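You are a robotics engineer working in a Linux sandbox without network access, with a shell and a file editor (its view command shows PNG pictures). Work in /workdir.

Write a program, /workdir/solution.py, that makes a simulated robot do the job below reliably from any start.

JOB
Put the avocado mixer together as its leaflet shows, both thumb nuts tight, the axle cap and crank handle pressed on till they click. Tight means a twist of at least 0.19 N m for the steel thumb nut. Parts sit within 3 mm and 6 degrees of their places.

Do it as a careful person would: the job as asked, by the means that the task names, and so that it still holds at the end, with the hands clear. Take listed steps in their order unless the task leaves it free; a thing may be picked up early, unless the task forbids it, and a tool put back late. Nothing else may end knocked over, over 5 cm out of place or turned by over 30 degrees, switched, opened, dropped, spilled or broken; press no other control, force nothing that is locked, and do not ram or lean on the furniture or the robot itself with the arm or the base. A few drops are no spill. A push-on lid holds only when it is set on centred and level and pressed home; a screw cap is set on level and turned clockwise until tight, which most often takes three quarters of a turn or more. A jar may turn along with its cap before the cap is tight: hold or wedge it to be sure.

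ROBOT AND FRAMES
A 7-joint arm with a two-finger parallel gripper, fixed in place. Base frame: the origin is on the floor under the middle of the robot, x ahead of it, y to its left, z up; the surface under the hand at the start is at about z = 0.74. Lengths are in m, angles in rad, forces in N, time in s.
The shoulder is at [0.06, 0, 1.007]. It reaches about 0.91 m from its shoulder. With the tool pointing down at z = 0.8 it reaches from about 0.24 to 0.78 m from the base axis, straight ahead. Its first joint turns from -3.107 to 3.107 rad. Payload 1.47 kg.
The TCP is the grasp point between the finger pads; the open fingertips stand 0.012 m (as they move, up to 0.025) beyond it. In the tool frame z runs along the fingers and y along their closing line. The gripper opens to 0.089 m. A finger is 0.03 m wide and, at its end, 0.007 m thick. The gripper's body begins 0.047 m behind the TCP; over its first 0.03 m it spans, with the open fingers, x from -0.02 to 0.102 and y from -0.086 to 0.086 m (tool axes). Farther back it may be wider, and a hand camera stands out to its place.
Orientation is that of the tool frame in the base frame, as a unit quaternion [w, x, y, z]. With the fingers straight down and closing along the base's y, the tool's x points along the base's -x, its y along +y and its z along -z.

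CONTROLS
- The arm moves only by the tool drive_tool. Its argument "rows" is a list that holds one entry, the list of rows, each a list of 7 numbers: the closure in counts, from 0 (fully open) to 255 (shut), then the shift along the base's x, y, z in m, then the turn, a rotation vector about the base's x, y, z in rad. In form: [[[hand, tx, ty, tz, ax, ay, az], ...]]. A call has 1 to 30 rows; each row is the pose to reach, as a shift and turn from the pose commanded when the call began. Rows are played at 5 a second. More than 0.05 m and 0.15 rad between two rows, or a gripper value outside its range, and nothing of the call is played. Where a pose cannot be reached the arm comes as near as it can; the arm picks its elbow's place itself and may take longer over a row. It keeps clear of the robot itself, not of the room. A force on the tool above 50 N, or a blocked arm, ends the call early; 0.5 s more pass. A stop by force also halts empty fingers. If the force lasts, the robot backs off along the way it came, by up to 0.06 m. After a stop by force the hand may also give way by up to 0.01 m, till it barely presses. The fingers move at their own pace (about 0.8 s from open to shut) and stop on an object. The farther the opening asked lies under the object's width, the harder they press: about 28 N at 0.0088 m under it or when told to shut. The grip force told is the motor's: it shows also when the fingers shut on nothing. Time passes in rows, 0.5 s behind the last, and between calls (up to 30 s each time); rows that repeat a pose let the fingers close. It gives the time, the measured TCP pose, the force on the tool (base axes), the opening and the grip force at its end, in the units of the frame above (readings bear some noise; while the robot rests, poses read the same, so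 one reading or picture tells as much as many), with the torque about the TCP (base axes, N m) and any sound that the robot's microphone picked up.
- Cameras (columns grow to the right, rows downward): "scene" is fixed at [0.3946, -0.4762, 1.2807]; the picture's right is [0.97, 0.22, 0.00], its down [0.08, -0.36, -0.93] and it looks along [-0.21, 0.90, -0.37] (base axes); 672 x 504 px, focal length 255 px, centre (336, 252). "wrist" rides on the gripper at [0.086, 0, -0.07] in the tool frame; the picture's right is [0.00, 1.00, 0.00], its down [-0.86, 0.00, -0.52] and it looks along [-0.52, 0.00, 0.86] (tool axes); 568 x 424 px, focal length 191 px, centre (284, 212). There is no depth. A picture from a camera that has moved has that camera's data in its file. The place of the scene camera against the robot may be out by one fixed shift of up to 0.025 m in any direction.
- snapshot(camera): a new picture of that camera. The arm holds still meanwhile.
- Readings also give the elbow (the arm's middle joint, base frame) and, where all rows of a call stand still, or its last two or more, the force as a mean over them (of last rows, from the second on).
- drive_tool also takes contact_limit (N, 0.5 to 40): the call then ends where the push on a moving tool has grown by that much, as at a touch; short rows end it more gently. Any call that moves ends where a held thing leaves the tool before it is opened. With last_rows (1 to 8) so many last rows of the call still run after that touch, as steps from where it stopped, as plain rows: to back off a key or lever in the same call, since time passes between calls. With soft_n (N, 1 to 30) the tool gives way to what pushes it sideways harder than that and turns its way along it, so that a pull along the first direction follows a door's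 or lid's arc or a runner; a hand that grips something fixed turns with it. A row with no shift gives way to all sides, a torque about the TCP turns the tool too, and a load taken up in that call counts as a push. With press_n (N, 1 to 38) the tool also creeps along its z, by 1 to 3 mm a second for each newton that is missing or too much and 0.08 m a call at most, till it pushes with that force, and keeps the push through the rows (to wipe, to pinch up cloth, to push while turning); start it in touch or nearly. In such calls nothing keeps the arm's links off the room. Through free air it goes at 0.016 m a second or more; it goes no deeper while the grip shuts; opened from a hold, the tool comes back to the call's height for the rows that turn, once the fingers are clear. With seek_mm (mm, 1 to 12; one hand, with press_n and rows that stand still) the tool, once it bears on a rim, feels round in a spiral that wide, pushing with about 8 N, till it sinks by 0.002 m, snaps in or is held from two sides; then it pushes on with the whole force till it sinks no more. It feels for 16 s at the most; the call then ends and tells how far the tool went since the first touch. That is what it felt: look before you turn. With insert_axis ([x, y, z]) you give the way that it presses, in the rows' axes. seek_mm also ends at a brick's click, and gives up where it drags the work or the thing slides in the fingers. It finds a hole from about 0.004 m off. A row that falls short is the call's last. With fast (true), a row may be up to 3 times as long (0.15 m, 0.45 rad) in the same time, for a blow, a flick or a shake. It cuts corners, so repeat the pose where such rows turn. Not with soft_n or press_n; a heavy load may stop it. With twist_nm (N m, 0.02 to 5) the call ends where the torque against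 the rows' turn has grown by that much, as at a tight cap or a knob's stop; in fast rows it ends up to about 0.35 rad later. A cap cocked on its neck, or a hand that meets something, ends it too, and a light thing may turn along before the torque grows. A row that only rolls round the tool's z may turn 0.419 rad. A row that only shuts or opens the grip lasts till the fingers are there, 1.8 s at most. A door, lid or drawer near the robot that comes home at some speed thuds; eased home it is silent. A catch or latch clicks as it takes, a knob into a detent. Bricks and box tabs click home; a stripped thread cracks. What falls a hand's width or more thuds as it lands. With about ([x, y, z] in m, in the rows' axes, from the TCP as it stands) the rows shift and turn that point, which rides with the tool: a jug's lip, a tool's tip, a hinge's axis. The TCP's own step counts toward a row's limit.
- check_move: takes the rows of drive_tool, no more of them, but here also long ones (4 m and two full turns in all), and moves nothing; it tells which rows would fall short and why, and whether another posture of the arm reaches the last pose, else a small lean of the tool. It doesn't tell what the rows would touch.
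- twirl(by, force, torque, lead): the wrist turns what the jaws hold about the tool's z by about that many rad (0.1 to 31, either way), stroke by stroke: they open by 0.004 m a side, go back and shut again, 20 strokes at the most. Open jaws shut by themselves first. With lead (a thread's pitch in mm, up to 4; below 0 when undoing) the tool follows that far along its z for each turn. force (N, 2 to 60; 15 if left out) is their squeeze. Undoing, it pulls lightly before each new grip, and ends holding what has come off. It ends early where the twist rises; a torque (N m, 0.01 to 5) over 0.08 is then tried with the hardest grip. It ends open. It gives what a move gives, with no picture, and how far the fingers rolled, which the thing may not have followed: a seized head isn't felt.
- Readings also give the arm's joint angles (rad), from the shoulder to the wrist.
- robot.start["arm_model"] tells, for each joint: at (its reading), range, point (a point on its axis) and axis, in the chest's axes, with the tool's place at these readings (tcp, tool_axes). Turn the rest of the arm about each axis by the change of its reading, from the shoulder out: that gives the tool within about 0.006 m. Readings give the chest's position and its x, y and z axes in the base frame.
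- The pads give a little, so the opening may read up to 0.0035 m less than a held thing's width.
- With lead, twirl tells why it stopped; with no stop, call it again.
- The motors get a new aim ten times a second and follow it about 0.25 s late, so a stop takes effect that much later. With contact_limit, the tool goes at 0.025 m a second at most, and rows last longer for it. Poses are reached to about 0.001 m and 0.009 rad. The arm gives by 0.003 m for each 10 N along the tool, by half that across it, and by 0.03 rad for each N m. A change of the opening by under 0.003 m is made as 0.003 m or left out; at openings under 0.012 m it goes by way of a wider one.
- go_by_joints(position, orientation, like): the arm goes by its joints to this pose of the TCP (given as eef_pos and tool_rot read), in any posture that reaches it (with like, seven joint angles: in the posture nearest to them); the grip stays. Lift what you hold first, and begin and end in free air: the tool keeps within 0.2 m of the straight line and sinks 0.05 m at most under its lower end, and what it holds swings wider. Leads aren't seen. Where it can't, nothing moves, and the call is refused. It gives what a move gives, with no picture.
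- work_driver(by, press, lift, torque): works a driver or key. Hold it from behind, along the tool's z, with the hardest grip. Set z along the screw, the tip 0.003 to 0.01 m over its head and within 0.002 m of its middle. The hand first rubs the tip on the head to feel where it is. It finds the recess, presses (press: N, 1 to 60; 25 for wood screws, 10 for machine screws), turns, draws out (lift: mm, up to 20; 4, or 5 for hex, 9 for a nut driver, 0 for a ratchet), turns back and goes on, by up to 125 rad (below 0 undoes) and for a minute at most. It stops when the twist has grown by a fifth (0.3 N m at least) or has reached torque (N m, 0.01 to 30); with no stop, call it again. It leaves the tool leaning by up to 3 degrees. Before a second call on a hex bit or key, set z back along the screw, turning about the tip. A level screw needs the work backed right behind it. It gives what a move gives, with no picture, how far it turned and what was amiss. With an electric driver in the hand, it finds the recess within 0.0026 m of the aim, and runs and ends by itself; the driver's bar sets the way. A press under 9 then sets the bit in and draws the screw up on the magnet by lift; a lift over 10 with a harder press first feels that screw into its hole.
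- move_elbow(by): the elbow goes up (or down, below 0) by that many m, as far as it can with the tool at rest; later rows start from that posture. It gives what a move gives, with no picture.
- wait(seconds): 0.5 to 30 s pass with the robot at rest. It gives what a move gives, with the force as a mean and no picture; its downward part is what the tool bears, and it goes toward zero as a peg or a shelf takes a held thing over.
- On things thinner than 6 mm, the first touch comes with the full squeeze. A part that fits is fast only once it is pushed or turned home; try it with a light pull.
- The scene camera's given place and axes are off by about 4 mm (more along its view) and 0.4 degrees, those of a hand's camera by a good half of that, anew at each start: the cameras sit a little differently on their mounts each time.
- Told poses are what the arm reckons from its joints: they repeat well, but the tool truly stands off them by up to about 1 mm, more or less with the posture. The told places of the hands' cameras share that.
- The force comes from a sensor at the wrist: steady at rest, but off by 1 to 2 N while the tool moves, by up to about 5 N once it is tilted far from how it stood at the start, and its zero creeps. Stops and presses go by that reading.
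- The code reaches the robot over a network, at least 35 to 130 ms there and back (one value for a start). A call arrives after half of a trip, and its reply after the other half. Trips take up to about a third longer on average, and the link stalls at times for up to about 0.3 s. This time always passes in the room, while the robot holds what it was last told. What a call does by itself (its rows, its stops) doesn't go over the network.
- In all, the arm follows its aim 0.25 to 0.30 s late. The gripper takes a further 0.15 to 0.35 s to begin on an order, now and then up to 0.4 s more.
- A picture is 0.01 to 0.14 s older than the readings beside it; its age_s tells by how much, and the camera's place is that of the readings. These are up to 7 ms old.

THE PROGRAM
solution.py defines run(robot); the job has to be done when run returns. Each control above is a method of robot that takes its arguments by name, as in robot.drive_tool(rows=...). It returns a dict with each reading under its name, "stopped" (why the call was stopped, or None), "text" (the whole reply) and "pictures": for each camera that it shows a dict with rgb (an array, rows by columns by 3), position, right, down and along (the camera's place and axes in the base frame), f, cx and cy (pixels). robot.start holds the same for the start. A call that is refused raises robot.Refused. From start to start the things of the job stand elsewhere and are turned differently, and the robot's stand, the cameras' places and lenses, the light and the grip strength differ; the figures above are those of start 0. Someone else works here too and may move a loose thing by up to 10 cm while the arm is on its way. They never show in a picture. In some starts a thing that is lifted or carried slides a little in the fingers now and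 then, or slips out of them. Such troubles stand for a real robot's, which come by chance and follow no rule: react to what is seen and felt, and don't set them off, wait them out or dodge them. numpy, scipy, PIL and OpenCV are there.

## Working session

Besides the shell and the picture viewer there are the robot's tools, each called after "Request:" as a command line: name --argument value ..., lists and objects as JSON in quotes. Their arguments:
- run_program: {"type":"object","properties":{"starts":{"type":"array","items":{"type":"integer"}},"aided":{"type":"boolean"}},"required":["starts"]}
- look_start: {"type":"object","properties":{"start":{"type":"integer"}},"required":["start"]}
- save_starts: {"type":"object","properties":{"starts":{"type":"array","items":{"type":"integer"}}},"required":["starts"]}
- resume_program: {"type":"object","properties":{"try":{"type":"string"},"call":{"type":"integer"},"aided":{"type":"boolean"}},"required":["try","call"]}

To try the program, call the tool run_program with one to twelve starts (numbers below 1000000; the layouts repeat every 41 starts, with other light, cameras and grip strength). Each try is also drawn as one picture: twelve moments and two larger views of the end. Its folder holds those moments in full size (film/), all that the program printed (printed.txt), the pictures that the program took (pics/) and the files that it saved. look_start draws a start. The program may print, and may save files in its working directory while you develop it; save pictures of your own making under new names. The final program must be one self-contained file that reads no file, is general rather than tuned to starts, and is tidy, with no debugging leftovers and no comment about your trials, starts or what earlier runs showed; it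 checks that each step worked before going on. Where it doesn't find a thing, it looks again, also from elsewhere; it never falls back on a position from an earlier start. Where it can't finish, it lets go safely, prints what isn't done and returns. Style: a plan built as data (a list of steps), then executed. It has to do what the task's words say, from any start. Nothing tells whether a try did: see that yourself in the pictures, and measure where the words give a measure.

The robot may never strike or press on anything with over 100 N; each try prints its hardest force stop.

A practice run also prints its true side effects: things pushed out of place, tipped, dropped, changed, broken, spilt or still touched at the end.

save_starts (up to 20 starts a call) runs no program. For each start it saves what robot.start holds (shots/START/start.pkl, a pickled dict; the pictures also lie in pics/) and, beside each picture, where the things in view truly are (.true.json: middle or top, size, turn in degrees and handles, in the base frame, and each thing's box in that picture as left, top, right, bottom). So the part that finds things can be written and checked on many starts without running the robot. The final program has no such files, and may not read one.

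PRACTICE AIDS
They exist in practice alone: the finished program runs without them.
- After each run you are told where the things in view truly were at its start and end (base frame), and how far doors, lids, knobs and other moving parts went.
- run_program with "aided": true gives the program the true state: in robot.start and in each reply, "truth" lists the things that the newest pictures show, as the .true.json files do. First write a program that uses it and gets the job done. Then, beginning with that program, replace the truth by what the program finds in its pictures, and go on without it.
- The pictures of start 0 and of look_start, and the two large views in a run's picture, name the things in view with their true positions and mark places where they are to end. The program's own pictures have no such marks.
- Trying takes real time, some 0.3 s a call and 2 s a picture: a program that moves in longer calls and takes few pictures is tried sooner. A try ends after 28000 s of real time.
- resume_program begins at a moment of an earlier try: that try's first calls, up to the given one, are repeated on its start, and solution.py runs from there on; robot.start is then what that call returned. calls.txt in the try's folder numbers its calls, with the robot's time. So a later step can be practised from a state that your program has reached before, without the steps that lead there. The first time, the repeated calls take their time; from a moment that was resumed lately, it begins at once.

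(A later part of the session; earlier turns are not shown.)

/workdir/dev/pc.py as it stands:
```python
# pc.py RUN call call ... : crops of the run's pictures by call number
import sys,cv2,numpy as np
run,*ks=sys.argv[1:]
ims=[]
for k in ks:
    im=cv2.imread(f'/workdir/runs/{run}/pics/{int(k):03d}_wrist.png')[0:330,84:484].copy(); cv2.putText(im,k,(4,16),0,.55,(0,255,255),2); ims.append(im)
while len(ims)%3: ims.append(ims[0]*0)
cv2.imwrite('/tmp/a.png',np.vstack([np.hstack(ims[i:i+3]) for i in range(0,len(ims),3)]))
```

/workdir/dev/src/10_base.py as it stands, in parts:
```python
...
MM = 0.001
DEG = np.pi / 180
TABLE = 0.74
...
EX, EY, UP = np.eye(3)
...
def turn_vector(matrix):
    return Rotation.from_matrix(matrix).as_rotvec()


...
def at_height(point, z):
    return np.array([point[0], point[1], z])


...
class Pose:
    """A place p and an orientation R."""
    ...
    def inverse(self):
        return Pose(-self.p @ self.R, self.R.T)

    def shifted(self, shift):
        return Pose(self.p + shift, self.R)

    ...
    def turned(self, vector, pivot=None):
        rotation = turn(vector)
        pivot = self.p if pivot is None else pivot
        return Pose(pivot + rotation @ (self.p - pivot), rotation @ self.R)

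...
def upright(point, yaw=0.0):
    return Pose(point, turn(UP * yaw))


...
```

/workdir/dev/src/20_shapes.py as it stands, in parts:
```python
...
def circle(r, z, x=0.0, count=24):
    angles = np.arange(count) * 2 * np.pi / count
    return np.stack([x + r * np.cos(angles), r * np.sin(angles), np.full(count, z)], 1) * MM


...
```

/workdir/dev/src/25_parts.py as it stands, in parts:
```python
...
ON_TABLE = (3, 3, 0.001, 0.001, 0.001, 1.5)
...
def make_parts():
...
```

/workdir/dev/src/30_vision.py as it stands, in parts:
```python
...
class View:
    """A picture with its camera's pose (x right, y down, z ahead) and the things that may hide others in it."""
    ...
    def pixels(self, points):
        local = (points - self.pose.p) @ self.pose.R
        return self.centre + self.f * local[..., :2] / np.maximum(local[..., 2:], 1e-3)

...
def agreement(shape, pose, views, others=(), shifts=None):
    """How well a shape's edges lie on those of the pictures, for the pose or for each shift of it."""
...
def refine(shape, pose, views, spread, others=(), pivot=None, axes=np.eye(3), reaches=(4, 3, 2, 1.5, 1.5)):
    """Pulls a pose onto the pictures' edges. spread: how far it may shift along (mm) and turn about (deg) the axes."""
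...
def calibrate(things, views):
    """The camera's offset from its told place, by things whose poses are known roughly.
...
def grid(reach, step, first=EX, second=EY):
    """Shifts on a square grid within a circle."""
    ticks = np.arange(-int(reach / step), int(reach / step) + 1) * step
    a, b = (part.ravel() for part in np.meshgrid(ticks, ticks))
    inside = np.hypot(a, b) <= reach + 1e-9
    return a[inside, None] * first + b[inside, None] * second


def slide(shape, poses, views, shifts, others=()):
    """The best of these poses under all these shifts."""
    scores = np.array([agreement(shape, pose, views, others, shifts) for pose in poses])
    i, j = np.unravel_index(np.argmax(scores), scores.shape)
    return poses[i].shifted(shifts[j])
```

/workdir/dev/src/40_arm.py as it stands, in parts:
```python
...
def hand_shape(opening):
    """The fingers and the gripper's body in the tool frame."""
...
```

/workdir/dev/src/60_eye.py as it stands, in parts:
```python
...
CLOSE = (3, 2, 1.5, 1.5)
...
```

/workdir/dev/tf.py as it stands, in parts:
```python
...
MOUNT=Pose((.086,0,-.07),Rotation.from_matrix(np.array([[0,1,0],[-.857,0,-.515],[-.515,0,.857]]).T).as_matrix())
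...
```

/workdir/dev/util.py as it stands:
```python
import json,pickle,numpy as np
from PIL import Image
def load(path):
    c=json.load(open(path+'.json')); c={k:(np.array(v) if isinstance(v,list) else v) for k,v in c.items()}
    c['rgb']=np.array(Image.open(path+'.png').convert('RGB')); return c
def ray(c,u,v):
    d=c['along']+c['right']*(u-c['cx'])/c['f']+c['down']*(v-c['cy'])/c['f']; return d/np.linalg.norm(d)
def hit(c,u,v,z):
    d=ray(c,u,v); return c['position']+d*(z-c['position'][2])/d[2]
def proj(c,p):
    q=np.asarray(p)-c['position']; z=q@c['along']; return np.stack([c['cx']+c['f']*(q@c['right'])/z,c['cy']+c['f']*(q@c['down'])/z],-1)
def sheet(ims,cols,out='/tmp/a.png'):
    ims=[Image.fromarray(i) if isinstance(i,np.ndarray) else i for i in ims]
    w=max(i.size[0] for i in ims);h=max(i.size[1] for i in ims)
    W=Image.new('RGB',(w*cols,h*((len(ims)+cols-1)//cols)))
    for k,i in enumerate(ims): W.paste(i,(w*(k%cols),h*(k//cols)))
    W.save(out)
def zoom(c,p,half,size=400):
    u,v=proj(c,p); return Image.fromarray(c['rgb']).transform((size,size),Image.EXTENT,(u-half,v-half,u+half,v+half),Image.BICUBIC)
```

```bash
cd /workdir/dev; sed -n 1,30p tf.py; cat hs.py; cat > q20.py <<'E'
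from rl import *
def pv(run,k,corr=Pose(),op=.03,extra=lambda t:()):
    p=load(f'/workdir/runs/{run}/pics/{k:03d}_wrist'); t=View(p).told@MOUNT.inverse()
    v=View(p,corr,[(hand_shape(op),t),*extra(t)]); v.tool=t; return v
def nums(run): return sorted(int(f.split('/')[-1].split('_')[0]) for f in glob.glob(f'/workdir/runs/{run}/pics/*wrist.png'))[1:]
def cal(run,stand,plate):
    P=make_parts(); vs=[pv(run,k,op=.089) for k in nums(run)[:15]]
    s=upright(np.array([*stand[:2],TABLE]),stand[2]*DEG); p=upright(np.array([*plate[:2],TABLE+.015]),plate[2]*DEG)
    c=calibrate([(P['stand'].shape,s,np.array(ON_TABLE)),(P['top plate'].shape,p,np.array([3,3,3,2,2,2]))],vs)
    return c,s,p,P
if __name__=='__main__':
    run='069_start187'; c,s,p,P=cal(run,(.544,.417,-45),(.406,.279,-45)); print(c.p/MM,turn_vector(c.R))
    S=P['stand'].shape
    for ks in ((361,363),(507,509),(511,513),(522,524)):
        vs=[pv(run,k,c) for k in ks]
        fit=[(P['gear deck'].shape,s@Pose(UP*.112))]
        r=slide(S,[s.turned(UP*a*DEG) for a in range(-8,9)],vs,grid(.04,.0015),fit); fit=[(P['gear deck'].shape,r@Pose(UP*.112))]
        s=refine(S,r,vs,ON_TABLE,fit); print(ks,s.p.round(4),'%.2f'%(s.yaw/DEG),'%.2f'%agreement(S,s,vs,fit))
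        for n,pl in (('crank axle',(64,0,113.5)),('short axle',(32,0,114)),('top plate',(0,0,182))):
            q=s@Pose(np.array(pl)*MM)
            if n=='top plate': q=slide(P[n].shape,[q.turned(UP*a*DEG) for a in range(-6,7)],vs,grid(.008,.001))
            q=refine(P[n].shape,q,vs,(.7,.7,.7,1,1,5) if n!='top plate' else (2,2,3,2,2,2),pivot=np.zeros(3)); L=s.inverse()@q
            print('   ',n,(L.p/MM).round(1),(L(P[n].shape.peak)/MM).round(1),(turn_vector(L.R)/DEG).round(1),'%.2f'%agreement(P[n].shape,q,vs))
        if ks[0]==361:
            for k in (375,437):
                v=pv(run,k,c,.034); q=s@Pose(UP*.211); sh=P['top plate'].shape
                q=refine(sh,q,[v],(2,2,.5,1,1,2)); L=s.inverse()@q; print('   held',k,(L.p/MM).round(1),(turn_vector(L.R)/DEG).round(2),'%.2f'%agreement(sh,q,[v]),((s.inverse()@v.tool).p/MM).round(1), (turn_vector(s.R.T@v.tool.R@np.diag([1,-1,-1]))/DEG).round(2))
E
python q20.py
```

```text
from util import *
import glob,cv2,sys,time
exec(''.join(open(f).read() for f in sorted(glob.glob('src/*.py'))))
from dimfit import overlay
def log(*a): print(*a)
MOUNT=Pose((.086,0,-.07),Rotation.from_matrix(np.array([[0,1,0],[-.857,0,-.515],[-.515,0,.857]]).T).as_matrix())
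def views(run,op=.0888,pick=None):
    V=[]
    for f in sorted(glob.glob(f'../runs/{run}/pics/*wrist.png'))[pick or slice(None)]:
        p=load(f[:-4]); t=View(p).told@MOUNT.inverse(); V.append(View(p,Pose(),[(hand_shape(op),t)]))
    return V
TN={'stand':'mixer stand','bowl':'mixer bowl','paddle':'mashing paddle','bushing':'brass bushing','first sleeve':'spacer sleeve','second sleeve':'spacer sleeve','first nut':'steel thumb nut','second nut':'steel thumb nut','cap':'axle cap','handle':'crank handle'}
def centre(part,pose):
    c=pose(part.shape.corners); return (c.min(0)+c.max(0))/2
if __name__=='__main__':
  for s in map(int,sys.argv[1:]):
    T=pickle.load(open(f'../runs/009_start{s}/truth.pkl','rb')); V=views(f'009_start{s}'); P=make_parts()
    W=Chart(SHOULDER,1,.004); free=(W.shares(V,'table',[TABLE])[0]>.5).astype(np.uint8); free=cv2.morphologyEx(free,cv2.MORPH_OPEN,disc(2)); dist=cv2.distanceTransform(1-free,cv2.DIST_L2,3)*W.step
    allowed=lambda p:W.read(dist,p)<.07
    for part in P.values():
        if 'second' in part.name or part.home: continue
        t0=time.time()
        G=matches(part,V,SHOULDER+.45*heading(55*DEG),.6,allowed,[],[TABLE+l*MM for l in part.levels]); G.sort(key=lambda g:-g[0]*g[1])
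        tr=[np.array(t['centre']) for t in T if t['name']==TN.get(part.name,part.name)]
        if part.name=='stand':
            c,po=calibrate(part.shape,G[0][2],best_views(V,G[0][2].p,5))
            for v in V: v.pose=v.told@c
        print(s,part.name.ljust(13),'%.1fs'%(time.time()-t0),' '.join('%02.0f/%02.0f%s'%(100*a,100*b,'*%d'%(po.tilt/DEG) if any(np.linalg.norm((centre(part,po)-c)[:2])<.012 for c in tr) else '') for a,b,po in G[:7]),'' if tr else 'no truth')
import glob,re,collections,sys
C=collections.defaultdict(list)
for f in sorted(glob.glob('/workdir/runs/*/log.txt')):
    run=f.split('/')[3]
    if int(run[:3])<24: continue
    L=open(f).read().split('\n'); part=None; pitch=None
    for i,l in enumerate(L):
        if l.startswith('== '): part=re.match(r'== \d+ (.*) call',l)[1].replace('first ','').replace('second ','')
        m=re.search(r'plan .* pitch (-?\d+)',l)
        if m: pitch=int(m[1])
        m=re.match(r'\s+hold (\S+) (\S+) \[(.*?)\] \[(.*?)\]',l)
        if m:
            s=[float(x) for x in m[3].split()]; t=[float(x) for x in m[4].split()]
            e=re.search(r'p(\d+) (?:ERR \[(.*?)\] tilt (\S+))?',L[i+1])
            C[part].append(dict(run=run,kept=float(m[1]),best=float(m[2]),rise=round((s[0]**2+s[2]**2)**.5*(1 if s[2]>0 else -1)),turn=t[1],p=int(e[1]),err=e[2] and [round(float(x)) for x in e[2].split()],tilt=e[3],pitch=pitch,next=[x.split()[1] for x in L[i+2:i+8] if x.startswith('   gap')][:1]))
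if __name__=='__main__':
  for n,v in C.items():
    if n=='bowl': continue
    print('##',n,len(v),'kept med %.2f'%sorted(x['kept'] for x in v)[len(v)//2],'slid',' '.join(str(x['rise']) for x in v if x['rise'] and abs(x['turn'])<1))
    for x in v:
        if abs(x['turn'])>=1: print('  ',x['run'][:3]+x['run'][9:],x['kept'],x['best'],'r',x['rise'],'t',x['turn'],'p',x['pitch'],x['err'] or '',x['tilt'] or '',*x['next'])
[-1.14651428  1.59256934 -1.45653431] [-0.00112918  0.0022769  -0.00077488]
(361, 363) [0.5419 0.4128 0.74  ] -49.75 0.39
    crank axle [ 64.1  -0.4 113.3] [ 64.6  -0.9 204.3] [ 0.3  0.3 -1. ] 0.41
    short axle [ 32.6  -0.7 113.8] [ 33.1  -1.4 166.8] [ 0.8  0.6 -0. ] 0.45
    top plate [ -2.   -1.1 183.8] [ -1.8  -1.1 189.8] [-0.3  2.4  0.8] 0.28
   held 375 [  0.9  -1.5 213.5] [-0.2  -0.13  1.36] 0.85 [  1.1  -1.5 241.4] [-0.1   0.29  1.35]
   held 437 [  1.4  -1.4 214.3] [-0.18  0.04  1.66] 0.85 [  1.3  -1.5 242. ] [-0.04  0.15  1.27]
(507, 509) [0.5187 0.3859 0.74  ] -47.95 0.20
    crank axle [ 64.3  -0.5 113.7] [ 64.   -2.8 204.7] [ 1.4 -0.2 -3.5] 0.14
    short axle [ 3.21e+01 -1.00e-01  1.14e+02] [ 32.2   0.2 167. ] [-0.3  0.1 -0. ] 0.11
    top plate [ -0.2  -7.2 181.5] [ -0.3  -6.1 187.4] [-10.6  -0.8  -0.1] 0.39
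(511, 513) [0.5404 0.4111 0.74  ] -48.59 0.25
    crank axle [ 64.1   0.2 113.6] [ 64.1  -0.6 204.6] [ 0.5 -0.  -0.5] 0.13
    short axle [ 32.1   0.  114. ] [ 3.22e+01 -1.00e-01  1.67e+02] [ 0.2  0.1 -0. ] 0.10
    top plate [  0.4  -5.3 179.2] [  0.4  -5.2 185.2] [-1.4  0.1  0.5] 0.72
(522, 524) [0.5021 0.4093 0.74  ] -44.11 0.19
    crank axle [ 64.    0.6 113.5] [ 63.1   1.4 204.5] [-0.5 -0.5  2. ] 0.10
    short axle [ 3.20e+01 -1.00e-01  1.14e+02] [ 31.9  -0.3 167. ] [ 0.2 -0.1 -0. ] 0.06
    top plate [-1.000e-01  9.000e+00  1.797e+02] [  0.3   8.9 185.6] [0.5 3.4 5. ] 0.34
```

```bash
cd /workdir/dev; cat > q21.py <<'E'
from q20 import *
run='069_start187'; c,s0,p,P=cal(run,(.544,.417,-45),(.406,.279,-45))
S=P['stand'].shape
seats={'bowl':(0,0,10),'splash guard':(0,0,80),'gear deck':(0,0,112),'double gear':(32,0,124),'drive gear':(64,0,124),'first sleeve':(-100,0,124),'second sleeve':(100,0,124)}
def fit(s): return [(P[n].shape,s@Pose(np.array(x)*MM)) for n,x in seats.items()]
t=pv(run,375,c).tool; ref=upright(at_height(t.p,TABLE),np.arctan2(t.R[1,0],t.R[0,0])); print('ref',ref.p,ref.yaw/DEG)
hold=t.inverse()@ref@Pose(UP*.2135)
ims=[]
for ks in ((319,321),(340,342),(361,363),(433,435),(499,501),(507,509),(511,513),(522,524),(526,528)):
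    held=ks[0] in(433,499)
    vs=[pv(run,k,c,.034,lambda t:[(P['top plate'].shape,t@hold)]*held) for k in ks]
    ex=[(P['top plate'].shape,ref@Pose((0,-.004,.182)))]*(ks[0]>505)
    r=slide(S,[ref.turned(UP*a*DEG) for a in np.arange(-3,3.1,.5)],vs,grid(.006,.001),fit(ref)+ex)
    s=refine(S,r,vs,ON_TABLE,fit(r)+ex); L=ref.inverse()@s; print(ks,(L.p/MM).round(1),'%.2f'%(L.yaw/DEG),'%.2f'%agreement(S,s,vs,fit(s)+ex),end=' | ')
    D=P['gear deck'].shape; d=refine(D,s@Pose(UP*.112),vs,(2,2,.5,.5,.2,1.5),fit(s)[3:]+ex); L=ref.inverse()@d; print('deck',(L.p/MM).round(1),'%.2f'%(L.yaw/DEG),'%.2f'%agreement(D,d,vs,fit(s)[3:]+ex),end=' | ')
    if ex:
        D=P['top plate'].shape; d=slide(D,[ref.shifted(UP*z*MM).turned(UP*a*DEG) for a in range(-4,5) for z in (162,168,175,182,190)],vs,grid(.01,.001)); d=refine(D,d,vs,(2,2,3,2,2,2)); L=ref.inverse()@d; print('plate',(L.p/MM).round(1),(turn_vector(L.R)/DEG).round(1),'%.2f'%agreement(D,d,vs),end='')
    print()
E
python q21.py; python pc.py 069_start187 361 363 522 524 526 528
```

```text
ref [0.54148245 0.41099336 0.74      ] -48.400685465052106
(319, 321) [-0.7 -0.6 -0. ] -0.09 0.53 | deck [ -1.1  -1.3 111. ] 0.24 0.54 | 
(340, 342) [-0.2 -0.6  0. ] -0.09 0.54 | deck [ -0.2  -1.3 111.1] -0.27 0.56 | 
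(361, 363) [-0.6 -0.4  0. ] 0.03 0.54 | deck [ -0.7  -0.9 111.2] 0.16 0.52 | 
(433, 435) [-0.6 -0.7  0. ] -0.16 0.50 | deck [ -0.4  -1.3 111.2] -0.18 0.50 | 
(499, 501) [-0.6 -0.9 -0. ] -0.14 0.51 | deck [ -0.3  -1.6 111.1] -0.17 0.48 | 
(507, 509) [-0.7 -0.7  0. ] -0.08 0.51 | deck [ -0.7  -1.9 111.6] -0.08 0.54 | plate [ -0.2  -6.  179. ] [-1.3 -0.2  0.4] 0.73
(511, 513) [-0.7 -0.7  0. ] -0.16 0.52 | deck [ -0.4  -1.8 111.5] -0.30 0.57 | plate [ -0.3  -6.  179.1] [-0.8  0.1  0.3] 0.72
(522, 524) [-0.6 -0.8 -0. ] -0.14 0.45 | deck [ -0.6  -2.  111.8] -0.06 0.53 | plate [ -2.  -13.1 178.7] [-7.2 -1.9  5.9] 0.49
(526, 528) [-1.2 -0.3 -0. ] -0.15 0.51 | deck [ -0.3  -1.8 113. ] -0.03 0.48 | plate [ -1.8  -1.2 181.5] [ 1.8 -0.6 -1.5] 0.27
```

View /tmp/a.png

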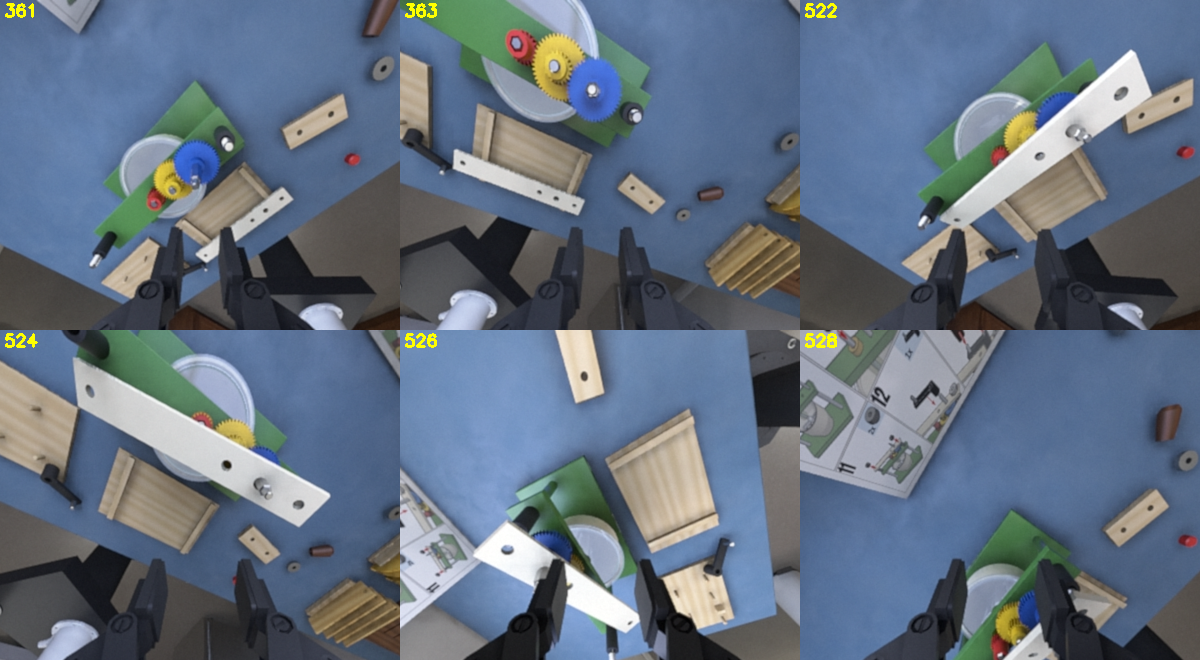

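```bash
cd /workdir/dev; cat > q22.py <<'E'
from q20 import *
run='069_start187'; c,s0,p,P=cal(run,(.544,.417,-45),(.406,.279,-45))
t=pv(run,375,c).tool; ref=upright(at_height(t.p,TABLE),np.arctan2(t.R[1,0],t.R[0,0]))
hold=t.inverse()@ref@Pose(UP*.2135); ref=ref@Pose((-.0006,-.0007,0))
ims=[]
for ks in ((297,299),(319,321),(340,342),(361,363),(433,435),(499,501)):
    held=ks[0] in(433,499)
    vs=[pv(run,k,c,.034,lambda t:[(P['top plate'].shape,t@hold)]*held) for k in ks]
    ex=[(P['drive gear'].shape,ref@Pose((.064,0,.124)))]*(ks[0]>300)+[(P['double gear'].shape,ref@Pose((.032,0,.124)))]
    for n,pl in (('crank axle',(64,0,113.5)),('short axle',(32,0,114))):
        A=P[n].shape; q=ref@Pose(np.array(pl)*MM)
        ps=[q.turned(UP*y*DEG).turned(v) for v in grid(6*DEG,1*DEG) for y in ((0,15,30,45) if 'crank' in n else (0,))]
        b=slide(A,ps,vs,np.zeros((1,3)),ex); b=refine(A,b,vs,(.7,.7,.7,1,1,5),ex,np.zeros(3),reaches=CLOSE); L=ref.inverse()@b
        print(ks,n,(L(A.peak)/MM).round(1),'%.1f %.2f'%(b.tilt/DEG,agreement(A,b,vs,ex)),end=' | ')
    print()
    for v,k in zip(vs,ks):
        x,y=v.pixels(ref(np.array([.064,0,.18]))).astype(int); im=cv2.imread(f'/workdir/runs/{run}/pics/{k}_wrist.png'); im=cv2.copyMakeBorder(im,60,60,60,60,0)[y+10:y+110,x+10:x+110]
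        im=cv2.resize(im,(300,300),interpolation=cv2.INTER_CUBIC); u=(v.pixels(ref(np.array([.064,0,.2045])))-(x,y)+50.5)*3; cv2.circle(im,u.astype(int).tolist(),3,(0,0,255),1); cv2.putText(im,str(k),(4,16),0,.55,(0,255,255),2); ims.append(im)
cv2.imwrite('/tmp/a.png',np.vstack([np.hstack(ims[i:i+4]) for i in range(0,12,4)]))
E
python q22.py
```

```text
(297, 299) crank axle [ 6.440e+01 -2.000e-01  2.037e+02] 0.2 0.45 | (297, 299) short axle [ 3.200e+01 -1.000e-01  1.667e+02] 0.1 0.68 | 
(319, 321) crank axle [ 6.350e+01 -1.000e-01  2.048e+02] 0.2 0.44 | (319, 321) short axle [3.180e+01 1.000e-01 1.668e+02] 0.1 0.72 | 
(340, 342) crank axle [ 68.1   7.1 204. ] 5.2 0.46 | (340, 342) short axle [ 31.3  -0.2 167.1] 0.8 0.47 | Traceback (most recent call last):
  File "/workdir/dev/q22.py", line 18, in <module>
    im=cv2.resize(im,(300,300),interpolation=cv2.INTER_CUBIC); u=(v.pixels(ref(np.array([.064,0,.2045])))-(x,y)+50.5)*3; cv2.circle(im,u.astype(int).tolist(),3,(0,0,255),1); cv2.putText(im,str(k),(4,16),0,.55,(0,255,255),2); ims.append(im)
cv2.error: OpenCV(4.12.0) /io/opencv/modules/imgproc/src/resize.cpp:4208: error: (-215:Assertion failed) !ssize.empty() in function 'resize'
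```

View /tmp/a.png

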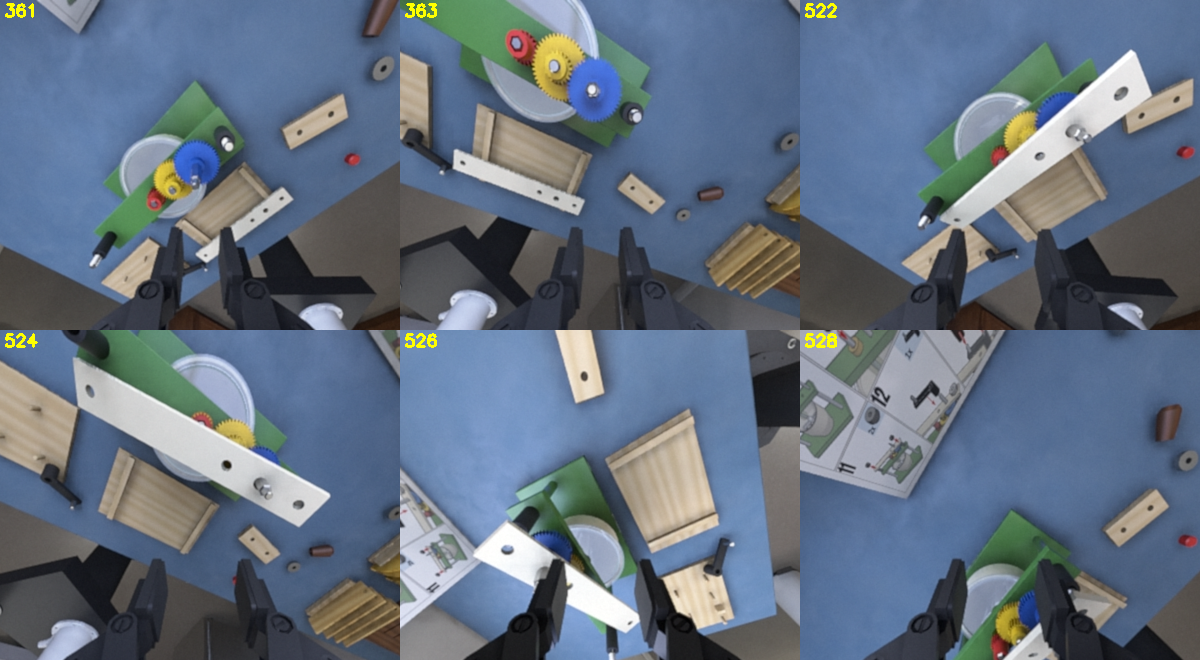

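```bash
cd /workdir/dev; sed -i 's/(340,342),//; s/(499,501))/(499,501),(507,509))/' q22.py; sed -i '1a np.set_printoptions(suppress=True)' q22.py; python q22.py && sed -n 335,392p ../runs/069_start187/calls.txt | awk '{printf "%s:%.1f ", $1,$2-t; t=$2}'; echo;  sed -n 394,461p ../runs/069_start187/calls.txt | awk '{printf "%s:%.1f ", $1,$2-t; t=$2}'
```

```text
(297, 299) crank axle [ 64.4  -0.2 203.7] 0.2 0.45 | (297, 299) short axle [ 32.   -0.1 166.7] 0.1 0.68 | 
(319, 321) crank axle [ 63.5  -0.1 204.8] 0.2 0.44 | (319, 321) short axle [ 31.8   0.1 166.8] 0.1 0.72 | 
(361, 363) crank axle [ 64.1  -0.2 204.3] 0.1 0.49 | (361, 363) short axle [ 32.7   0.1 166.8] 0.8 0.66 | 
(433, 435) crank axle [ 64.1  -0.5 204.7] 0.2 0.47 | (433, 435) short axle [ 36.   -1.1 166.8] 4.5 0.82 | 
(499, 501) crank axle [ 64.2  -1.1 204.6] 0.4 0.46 | (499, 501) short axle [ 33.7  -5.2 166.7] 5.9 0.88 | 
(507, 509) crank axle [ 64.6  -6.4 204.1] 4.0 0.28 | (507, 509) short axle [ 34.9  -5.7 166.8] 6.5 0.40 | 
335:591.2 336:1.1 337:2.8 338:1.7 339:1.6 340:1.2 341:1.6 342:1.6 343:1.6 344:1.0 345:1.6 346:1.0 347:1.3 348:1.0 349:1.8 350:1.0 351:1.7 352:1.0 353:1.6 354:1.0 355:1.6 356:1.0 357:1.5 358:1.0 359:1.4 360:1.0 361:1.4 362:1.0 363:1.5 364:1.1 365:1.5 366:1.2 367:1.6 368:1.0 369:1.7 370:1.0 371:1.7 372:1.0 373:1.6 374:1.0 375:1.4 376:1.8 377:1.6 378:1.3 379:1.6 380:1.6 381:1.6 382:6.6 383:1.6 384:1.2 385:1.7 386:1.6 387:1.7 388:2.6 389:3.2 390:0.2 391:2.8 392:0.1 
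394:683.0 395:1.3 396:1.1 397:2.4 398:1.6 399:1.6 400:1.4 401:1.6 402:1.6 403:1.2 404:1.6 405:1.6 406:1.6 407:1.0 408:1.4 409:1.1 410:1.4 411:1.1 412:1.7 413:1.0 414:1.7 415:1.0 416:1.5 417:1.0 418:1.5 419:1.0 420:1.4 421:1.0 422:1.3 423:1.0 424:1.3 425:1.0 426:1.5 427:1.0 428:1.6 429:1.0 430:1.7 431:1.0 432:1.7 433:1.0 434:1.6 435:1.0 436:1.6 437:1.0 438:1.4 439:1.1 440:1.6 441:1.2 442:1.6 443:1.6 444:1.6 445:6.6 446:1.6 447:1.3 448:1.6 449:1.6 450:1.7 451:2.6 452:2.6 453:0.1 454:2.8 455:0.1 456:4.6 457:1.6 458:1.4 459:1.4 460:2.1 461:0.1 
```

View /tmp/a.png

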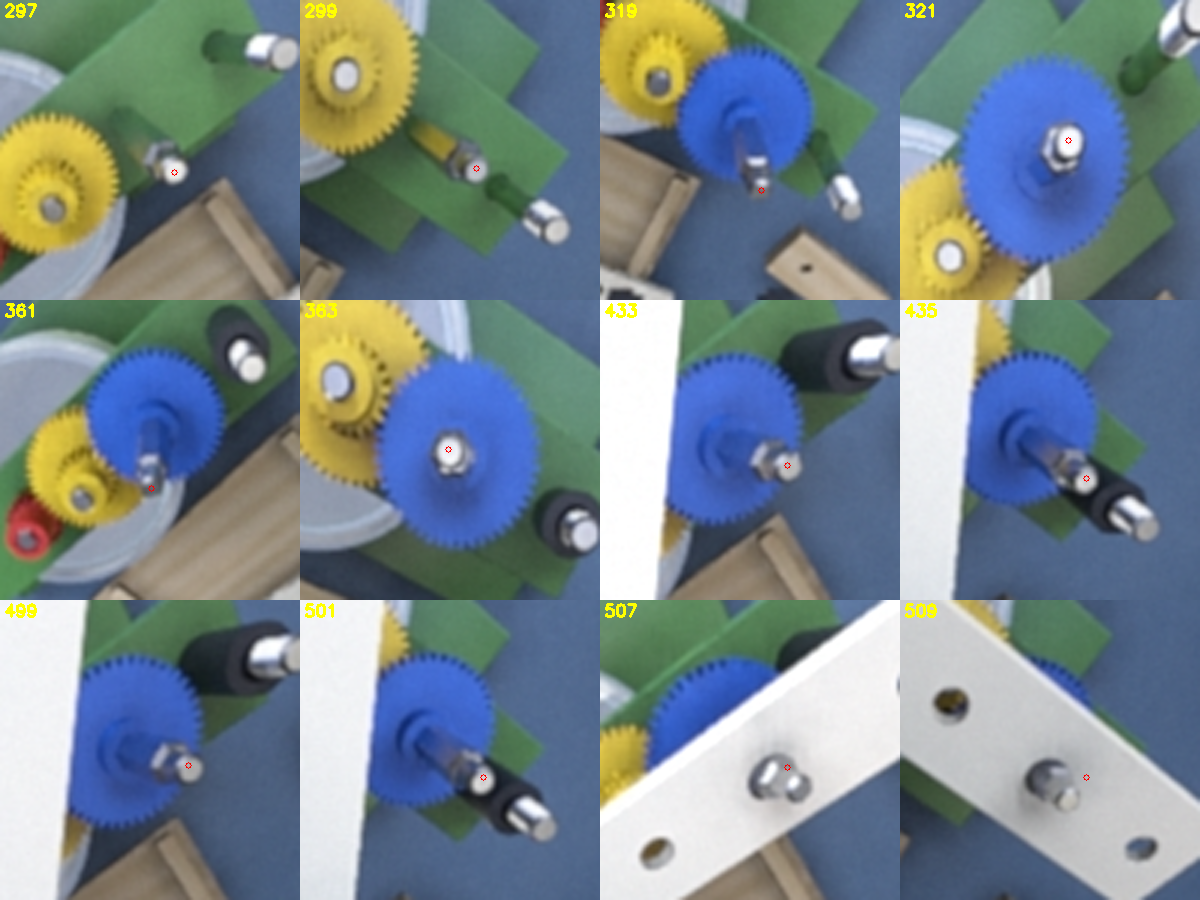

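```bash
cd /workdir/dev; cat src/35_finder.py
```

```text
# ---------------------------------------------------------------- finding parts

class Chart:
    """A square grid of cells over the table; the first index runs along x."""

    def __init__(self, centre, reach, step):
        self.step, self.side = step, 2 * int(reach / step) + 1
        self.corner = flat(centre) - step * (self.side // 2) * (EX + EY)

    def cells(self, points):
        return np.round((points[..., :2] - self.corner[:2]) / self.step).clip(0, self.side - 1).astype(np.int32)

    def places(self):
        ticks = np.arange(self.side, dtype=np.float32) * self.step
        return self.corner.astype(np.float32) + np.stack(np.meshgrid(ticks, ticks, 0, indexing="ij"), -1)[:, :, 0]

    def around(self, centre, reach):
        mask = np.zeros((self.side, self.side), np.uint8)
        return cv2.circle(mask, self.cells(centre)[::-1].tolist(), round(reach / self.step), 1, -1) > 0

    def read(self, layer, points):
        cells = self.cells(points)
        return layer[cells[..., 0], cells[..., 1]]

    def project(self, view, image, z):
        """An image of a view as it falls on the level z."""
        lens = np.array([[view.f, 0, view.centre[0]], [0, view.f, view.centre[1]], [0, 0, 1]])
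        plane = np.array([EY * self.step, EX * self.step, at_height(self.corner, z) - view.pose.p]).T
        return cv2.warpPerspective(image, lens @ view.pose.R.T @ plane, (self.side, self.side),
                                   flags=cv2.INTER_LINEAR | cv2.WARP_INVERSE_MAP)

    def nearness(self, view):
        """A weight for each cell that grows with the size at which the view shows it."""
        rays = self.places() + (UP * TABLE - view.pose.p).astype(np.float32)
        return (rays @ view.pose.axis.astype(np.float32) > 0) / np.square(rays).sum(-1)

    def shares(self, views, colour, levels):
        """For each level, how much the views that see a cell show that colour there."""
        sums = np.zeros((len(levels), self.side, self.side, 2), np.float32)
        for view in views:
            weight = self.nearness(view)[..., None]
            image = np.dstack([view.colours[colour] * view.clear, 255 * view.clear])
            for layer, z in zip(sums, levels):
                layer += weight * self.project(view, image, z)
        return sums[..., 0] / (sums[..., 1] + 1e-3)


WORLD = Chart(SHOULDER, 0.98, 2 * MM)


def probes(shape, rotation, step):
    """For a shape that lies so turned on the level zero: its pose, points inside it and points just beside it."""
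    corners = shape.corners @ rotation.T
    low, high = corners.min(0), corners.max(0)
    ticks = [np.arange(low[i] - 3 * step, high[i] + 3 * step, step / 2) for i in (0, 1)]
    levels = low[2] + np.arange(1, np.clip(round((high[2] - low[2]) / step), 1, 14) + 1) * step - step / 2
    lattice = np.stack(np.meshgrid(*ticks, levels, indexing="ij"), -1)
    distance = shape.distance(lattice.reshape(-1, 3) @ rotation).reshape(lattice.shape[:-1])
    beside = (distance > 0.8 * step) & (distance < 2.2 * step) & (distance.min(2, keepdims=True) > 0.8 * step)
    inside = lattice[distance < max(-0.3 * step, distance.min() / 2)]
    anchor = at_height(inside[np.argmin(np.linalg.norm(inside - np.median(inside, 0), axis=1))], low[2])
    chance = np.random.default_rng(0)
    return Pose(-anchor, rotation), *(chance.permutation(points)[:60] - anchor for points in (inside, lattice[beside]))


def guesses(part, views, centre, reach, levels):
    """Rough poses of a part within reach of a point, the likeliest first, by where the views show its colour.
    levels holds, for each height at which it may rest, the cells of the world where it may."""
    step = float(np.clip(part.shape.size / 14, 2 * MM if reach < 0.05 else 3 * MM, 6 * MM))
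    layouts = [probes(part.shape, lying(*rest), step) for rest in part.rests]
    everything = np.vstack([points for _, *both in layouts for points in both])
    chart = Chart(centre, reach + np.hypot(*everything[:, :2].T).max() + 3 * step, step)
    depth = int((everything[:, 2].max() + max(levels) - min(levels)) / step) + 2
    volume = chart.shares(views, part.colour, min(levels) + step * (np.arange(depth) + 0.5))
    places = chart.places()
    searched = {level: chart.around(centre, reach) & WORLD.read(cells, places) for level, cells in levels.items()}
    found = []
    for (rest, inside, beside), level in itertools.product(layouts, levels):
        lift = round((level - min(levels)) / step)
        axial = inside[np.argmin(np.hypot(*inside[:, :2].T))]
        cells = np.flatnonzero(searched[level] & (volume[lift + int(axial[2] / step)] > 0.25))
        spots = places.reshape(-1, 3)[cells]
        span = FULL if 0.1 < rest.tilt < 3 else part.period if part.period > HEX else 1e-3
        for yaw in np.arange(0, span if len(cells) else 0, min(20 * DEG, 2 * step / part.shape.size)):
            scores = 0
            for sign, points in ((1, inside), (-1, beside)):
                i, j, k = np.round(points @ turn(UP * yaw).T / step - (0, 0, 0.5)).astype(int).T
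                scores += sign * volume.ravel()[cells[:, None] + ((k + lift) * chart.side + i) * chart.side + j].mean(1)
            for _ in range(5):
                best = np.argmax(scores)
                found.append((float(scores[best]), upright(at_height(spots[best], level), yaw) @ rest))
                scores[np.linalg.norm(spots - spots[best], axis=1) < 0.02] = -1
    return sorted((entry for entry in found if entry[0] > 0.1), key=lambda entry: -entry[0])


def alike(part, a, b, distance, angle):
    """Whether two poses of a part are about the same, its symmetry aside."""
    between = a.inverse() @ b
    return (np.linalg.norm(a(part.shape.middle) - b(part.shape.middle)) < distance and between.tilt < angle
            and (part.period <= HEX or abs(wrap(between.yaw, part.period)) < angle))


def distinct(part, ranked, spots):
    """The best guesses at so many spots, with two at the most for each way of lying there."""
    groups, apart = [], 0.9 * part.shape.size + 5 * MM
    for score, pose in ranked:
        group = next((group for group in groups if alike(part, pose, group[0], apart, FULL)), None)
        if group is None and len(groups) < spots and score > min(0.5, 5 / spots) * ranked[0][0]:
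            groups.append([pose])
        elif group and score > 0.3 * ranked[0][0]:
            kin = [other for other in group if np.allclose(other.R[2], pose.R[2])]
            if len(kin) < 2 and not any(alike(part, pose, other, 0.4 * part.shape.size, 50 * DEG) for other in kin):
                group.append(pose)
    return [pose for group in groups for pose in group]


def best_views(views, point, count):
    seeing = [view for view in views if view.open_to(point[None])[0]]
    return sorted(seeing, key=lambda view: np.linalg.norm(view.pose.p - point))[:count]


def colour_shares(part, pose, views, inward=None, outward=5 * MM):
    """The shares of the part's colour and of the table's that the views show within its outline, or in a band that far
    inward of it, and those in a band outward of it."""
    sums = np.full((2, 3), 1e-9)
    for view in views:
        inside, scale = view.outline([(part.shape, pose)]), view.f / np.linalg.norm(pose.p - view.pose.p)
        core = cv2.erode(inside, disc(max(1, round(inward * scale)))) if inward else 0
        around = cv2.dilate(inside, disc(max(1, round(outward * scale))))
        for row, mask in zip(sums, (inside - core, around - inside)):
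            shown = (mask & view.clear) > 0
            row += view.colours[part.colour][shown].sum(), view.colours["table"][shown].sum(), 255 * shown.sum()
    return sums[:, :2] / sums[:, 2:]


def filling(part, pose, views):
    """How much more of the part's colour, and less of the table's, the views show within its outline than round it.
    A fallen steel part has to stand out on all sides, as the edge of any pale thing would pass for it.
    A shaft mirrors the table, so bare table all round it may count instead."""
    inside, around = colour_shares(part, pose, views)
    own, table = inside - around
    doubt = around[0] if part.handled and part.colour == "steel" and not is_bar(part) else 0
    alone = 2 * around[1] ** 2 if part.handled and part.home else 0
    return float(np.sqrt(max(own, 0)) * max(np.sqrt(0.35 + 0.65 * max(-table, 0)) * (1 - doubt), alone))


def likeness(part, pose, views, others):
    """How well a pose fits the views in edges and colour; parts are more often found the way they come."""
    usual = abs(pose.tilt - np.hypot(*part.rests[0]) * DEG) < 10 * DEG
    return agreement(part.shape, pose, views, others) * filling(part, pose, views) * (1 if usual else 0.93)


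def close_likeness(part, pose, views, others):
    """A sharper likeness for near views, in which a round part's colour ends at its outline.
    Parts hardly come upside down."""
    own = np.subtract(*colour_shares(part, pose, views, 3 * MM, 3 * MM))[0] if part.period <= HEX else 1
    unlikely = pose.tilt > 110 * DEG and not part.handled
    return likeness(part, pose, views, others) * max(own, 0.05) * (0.45 if unlikely else 1)


def standing_fit(part, place, views):
    """The likeness of a part that stands in a holder at about that place."""
    chosen = best_views(views, place.p, 4)
    return likeness(part, slide(part.shape, [place], chosen, grid(3 * MM, 1 * MM)), chosen, ()) if chosen else 0


def is_bar(part):
    return part.period == FULL and part.shape.size > 0.1


def settle(part, pose, views, others):
    """Pulls a rough pose of a resting part onto the edges."""
    lean = 8 if 0.1 < pose.tilt < 3 else 2 if part.period == FULL else 0.01
    spin = 12 if part.period > HEX or lean == 8 else 0.01
    reach = min(0.4 * part.shape.size, 0.4 * part.shape.height + 3 * MM, 32 * MM)
    if is_bar(part):
        lengthwise = np.vstack([grid(6 * MM, 3 * MM) + x * MM * pose.R[:, 0] for x in range(-100, 101, 10)])
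        pose = slide(part.shape, [pose], views, lengthwise, others)
    pose = slide(part.shape, [pose], views, grid(reach, min(reach / 4, 3 * MM)), others)
    return refine(part.shape, pose, views, (4, 4, min(lean, 1), lean, lean, spin), others, reaches=(4, 3, 2, 1.5))


def lying(roll, pitch):
    return turn(EY * pitch * DEG) @ turn(EX * roll * DEG)


def end_over_end(part, pose):
    """The pose of a lying part with its ends exchanged."""
    return pose.turned(unit(UP - pose.axis[2] * pose.axis) * HALF, pose(part.shape.middle))


def best_phase(part, pose, views, others):
    """Turns a hexagonal part to where its corners show, slides a fallen shaft to where its ends do,
    and slides or turns a bar to where its holes do."""
    if part.period == HEX:
        turns = [pose.turned(pose.axis * angle * DEG) for angle in range(-30, 30, 5)]
        pose = slide(part.shape, turns, views, grid(0.6 * MM, 0.3 * MM), others)
    if part.home and abs(pose.axis[2]) < 0.5:
        shifts = np.arange(-20, 20, 0.5)[:, None] * MM * pose.axis
        return slide(part.shape, [pose], views, shifts, others)
    if is_bar(part):
        shifts = np.arange(-40, 40, 0.7)[:, None] * MM * pose.R[:, 0]
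        return slide(part.shape, [pose, pose.turned(pose.axis * HALF)], views, shifts, others)
    return pose


def measure(part, pose, views, others, levels):
    """The exact pose of a resting part; one that seems to stand or lie flat is taken to do so."""
    shape, spin = part.shape, 5 if part.period else 0.01
    pose = refine(shape, pose, views, (2, 2, 2, 5, 5, spin), others, axes=pose.R)
    pose = best_phase(part, pose, views, others)
    pose = refine(shape, pose, views, (1, 1, 1, 3, 3, spin), others, axes=pose.R, reaches=(2, 1.5, 1.5))
    sideways = [np.hypot(*rest) for rest in part.rests if abs(np.hypot(*rest) - 90) < 3 and part.period < FULL]
    off = min((tilt * DEG - pose.tilt for tilt in (0, 180, *sideways)), key=abs)
    if abs(off) > (20 if part.home else 8) * DEG:
        return pose
    level = pose.turned(off * heading(bearing(pose.axis) + 90 * DEG), pose(shape.middle))
    lowest = level(shape.corners)[:, 2].min()
    level = level.shifted(UP * (min(levels, key=lambda z: abs(z - lowest)) - lowest))
    spin = spin if abs(level.axis[2]) > 0.5 else 5
    level = refine(shape, level, views, (2, 2, 0.001, 0.001, 0.001, spin), others, reaches=(2, 1.5, 1.5))
    fits = agreement(shape, level, views, others) > 0.9 * agreement(shape, pose, views, others)
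    sunk = part.home and pose(shape.corners)[:, 2].min() < TABLE - 1.5 * MM
    return level if fits or sunk else pose


def matches(part, views, centre, reach, levels, others, spots):
    """Poses of a part that fit the views, as (likeness, pose), the best first."""
    found = []
    for pose in distinct(part, guesses(part, views, centre, reach, levels), spots):
        chosen = best_views(views, pose(part.shape.middle), 3)
        if chosen:
            pose = settle(part, pose, chosen, nearby(others, pose.p))
            found.append((likeness(part, pose, chosen, nearby(others, pose.p)), pose))
    return sorted(found, key=lambda entry: -entry[0])


def nearby(things, point):
    return [(shape, pose) for shape, pose in things if np.linalg.norm(pose(shape.middle) - point) < shape.size + 0.06]
```

```bash
cd /workdir/dev; python - <<'E'
import glob,re,collections
import numpy as np
C=collections.defaultdict(list)
for f in sorted(glob.glob('/workdir/runs/*/log.txt')):
    run=f.split('/')[3]
    if int(run[:3])<38: continue
    part=None; cur=None
    for l in open(f):
        if l.startswith('== '):
            m=re.match(r'== \d+ (.*) call',l); part=m[1]; cur=[]; C[part].append((run,cur))
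        elif l.startswith('   gap') and cur is not None: cur.append(float(l.split()[1]))
for n,v in C.items():
    last=[g[-1] for r,g in v if g]; print(n,len(last),np.percentile(last,[0,5,50,95,100]).round(1))
    if n in('top plate','gear deck','paddle','bowl'):
        for r,g in v:
            if len(g)>3: print('    ',r,g[:12])
E
python hs.py | awk '/^## /{p=($2=="paddle"||$2=="top"||$2=="short"||$2=="crank")} p' | cut -c1-150 | head -70
```

```text
bowl 84 [-2.4 -1.3 -0.1  0.8  1.5]
     039_start69 [2.7, 1.5, 1.7, 0.9]
     044_start73 [11.7, 13.4, 7.6, 5.3, 9.8, 9.7, 5.0, 1.5]
     050_start87 [9.5, 7.3, 5.0, 6.8, 5.8, 2.4, 0.8]
     068_start169 [7.0, 5.0, 1.9, 1.0, 0.1]
paddle 83 [-6.  -0.5  0.1  1.1  1.5]
     044_start73 [30.1, 12.0, 10.6, 5.1, 3.8, 2.4, 24.0, 2.5, 1.0]
     046_start72 [23.3, 12.5, 11.6, 10.3, 8.8, 6.6, 7.3, 0.6]
     068_start164 [3.2, 3.3, 3.0, 5.3, 4.1, 21.4, 0.0]
splash guard 81 [-0.8 -0.5  0.   0.4  0.9]
gear deck 84 [-3.1 -1.7 -0.   0.5  1.5]
     038_start4 [53.2, 50.2, 48.6, 1.8, -0.3]
     039_start43 [67.9, 51.6, 2.5, 0.4]
     039_start50 [52.3, 45.7, 2.3, -1.0]
     039_start62 [66.4, 60.8, 50.3, 35.9, 4.3, 1.1]
     041_start33 [48.8, 39.4, 14.6, -2.0]
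     041_start35 [42.7, 41.3, 36.2, 30.5, 26.1, 0.2]
     044_start73 [48.6, 43.8, 43.5, 41.7, 68.3, 53.2, 45.0, 40.7, 42.0, 41.7, 41.0, 46.1]
     044_start80 [53.8, 53.5, 32.3, 68.2, 53.4, 50.9, 0.5]
     046_start72 [70.1, 62.6, 53.9, 34.9, 2.8, -0.6]
     050_start89 [52.5, 46.1, 4.2, -0.0]
     068_start164 [68.8, 53.5, 31.9, -0.8]
bushing 83 [3.5 4.7 7.8 8.7 9. ]
short axle 87 [-20.   -2.7  -0.1   1.    1.5]
crank axle 84 [-2.5 -0.1  0.5  1.3  1.4]
small gear 73 [-2.1 -0.6  0.   0.5  1.4]
double gear 72 [-1.4 -0.6  0.   0.6  1.2]
drive gear 72 [-1.9 -0.8 -0.1  0.8  1.2]
first sleeve 72 [-1.6 -0.7 -0.1  0.9  1.7]
second sleeve 74 [-2.7 -0.6  0.1  1.   1.4]
top plate 72 [-1.5 -0.8  0.1  1.1  1.3]
     039_start50 [17.2, 4.4, 3.8, 1.3]
     044_start35 [18.8, 4.1, 1.9, 0.2]
     048_start100 [17.6, 10.3, 2.4, -1.0]
     050_start86 [5.5, 4.5, 2.2, 2.2, 1.5, 0.9]
     050_start92 [19.3, 4.2, 3.9, 0.1]
     050_start96 [18.9, 4.3, 3.9, -0.4]
     050_start98 [19.5, 13.4, 11.7, 1.3]
     068_start175 [15.7, 4.4, 1.6, -0.5]
first nut 74 [5.2 6.6 7.3 7.8 8.3]
second nut 74 [2.2 6.  7.4 7.8 8.3]
crank arm 72 [-2.7 -1.9 -0.6  0.4  1. ]
handle 70 [-9.7 -2.3 -0.2  1.2  3.1]
cap 71 [0.  1.  2.4 2.8 5.4]Traceback (most recent call last):
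  File "/workdir/dev/hs.py", line 15, in <module>
    C[part].append(dict(run=run,kept=float(m[1]),best=float(m[2]),rise=round((s[0]**2+s[2]**2)**.5*(1 if s[2]>0 else -1)),turn=t[1],p=int(e[1]),err=e[2] and [round(float(x)) for x in e[2].split()],tilt=e[3],pitch=pitch,next=[x.split()[1] for x in L[i+2:i+8] if x.startswith('   gap')][:1]))
                                                                                                                                          ~^^^
TypeError: 'NoneType' object is not subscriptable
```

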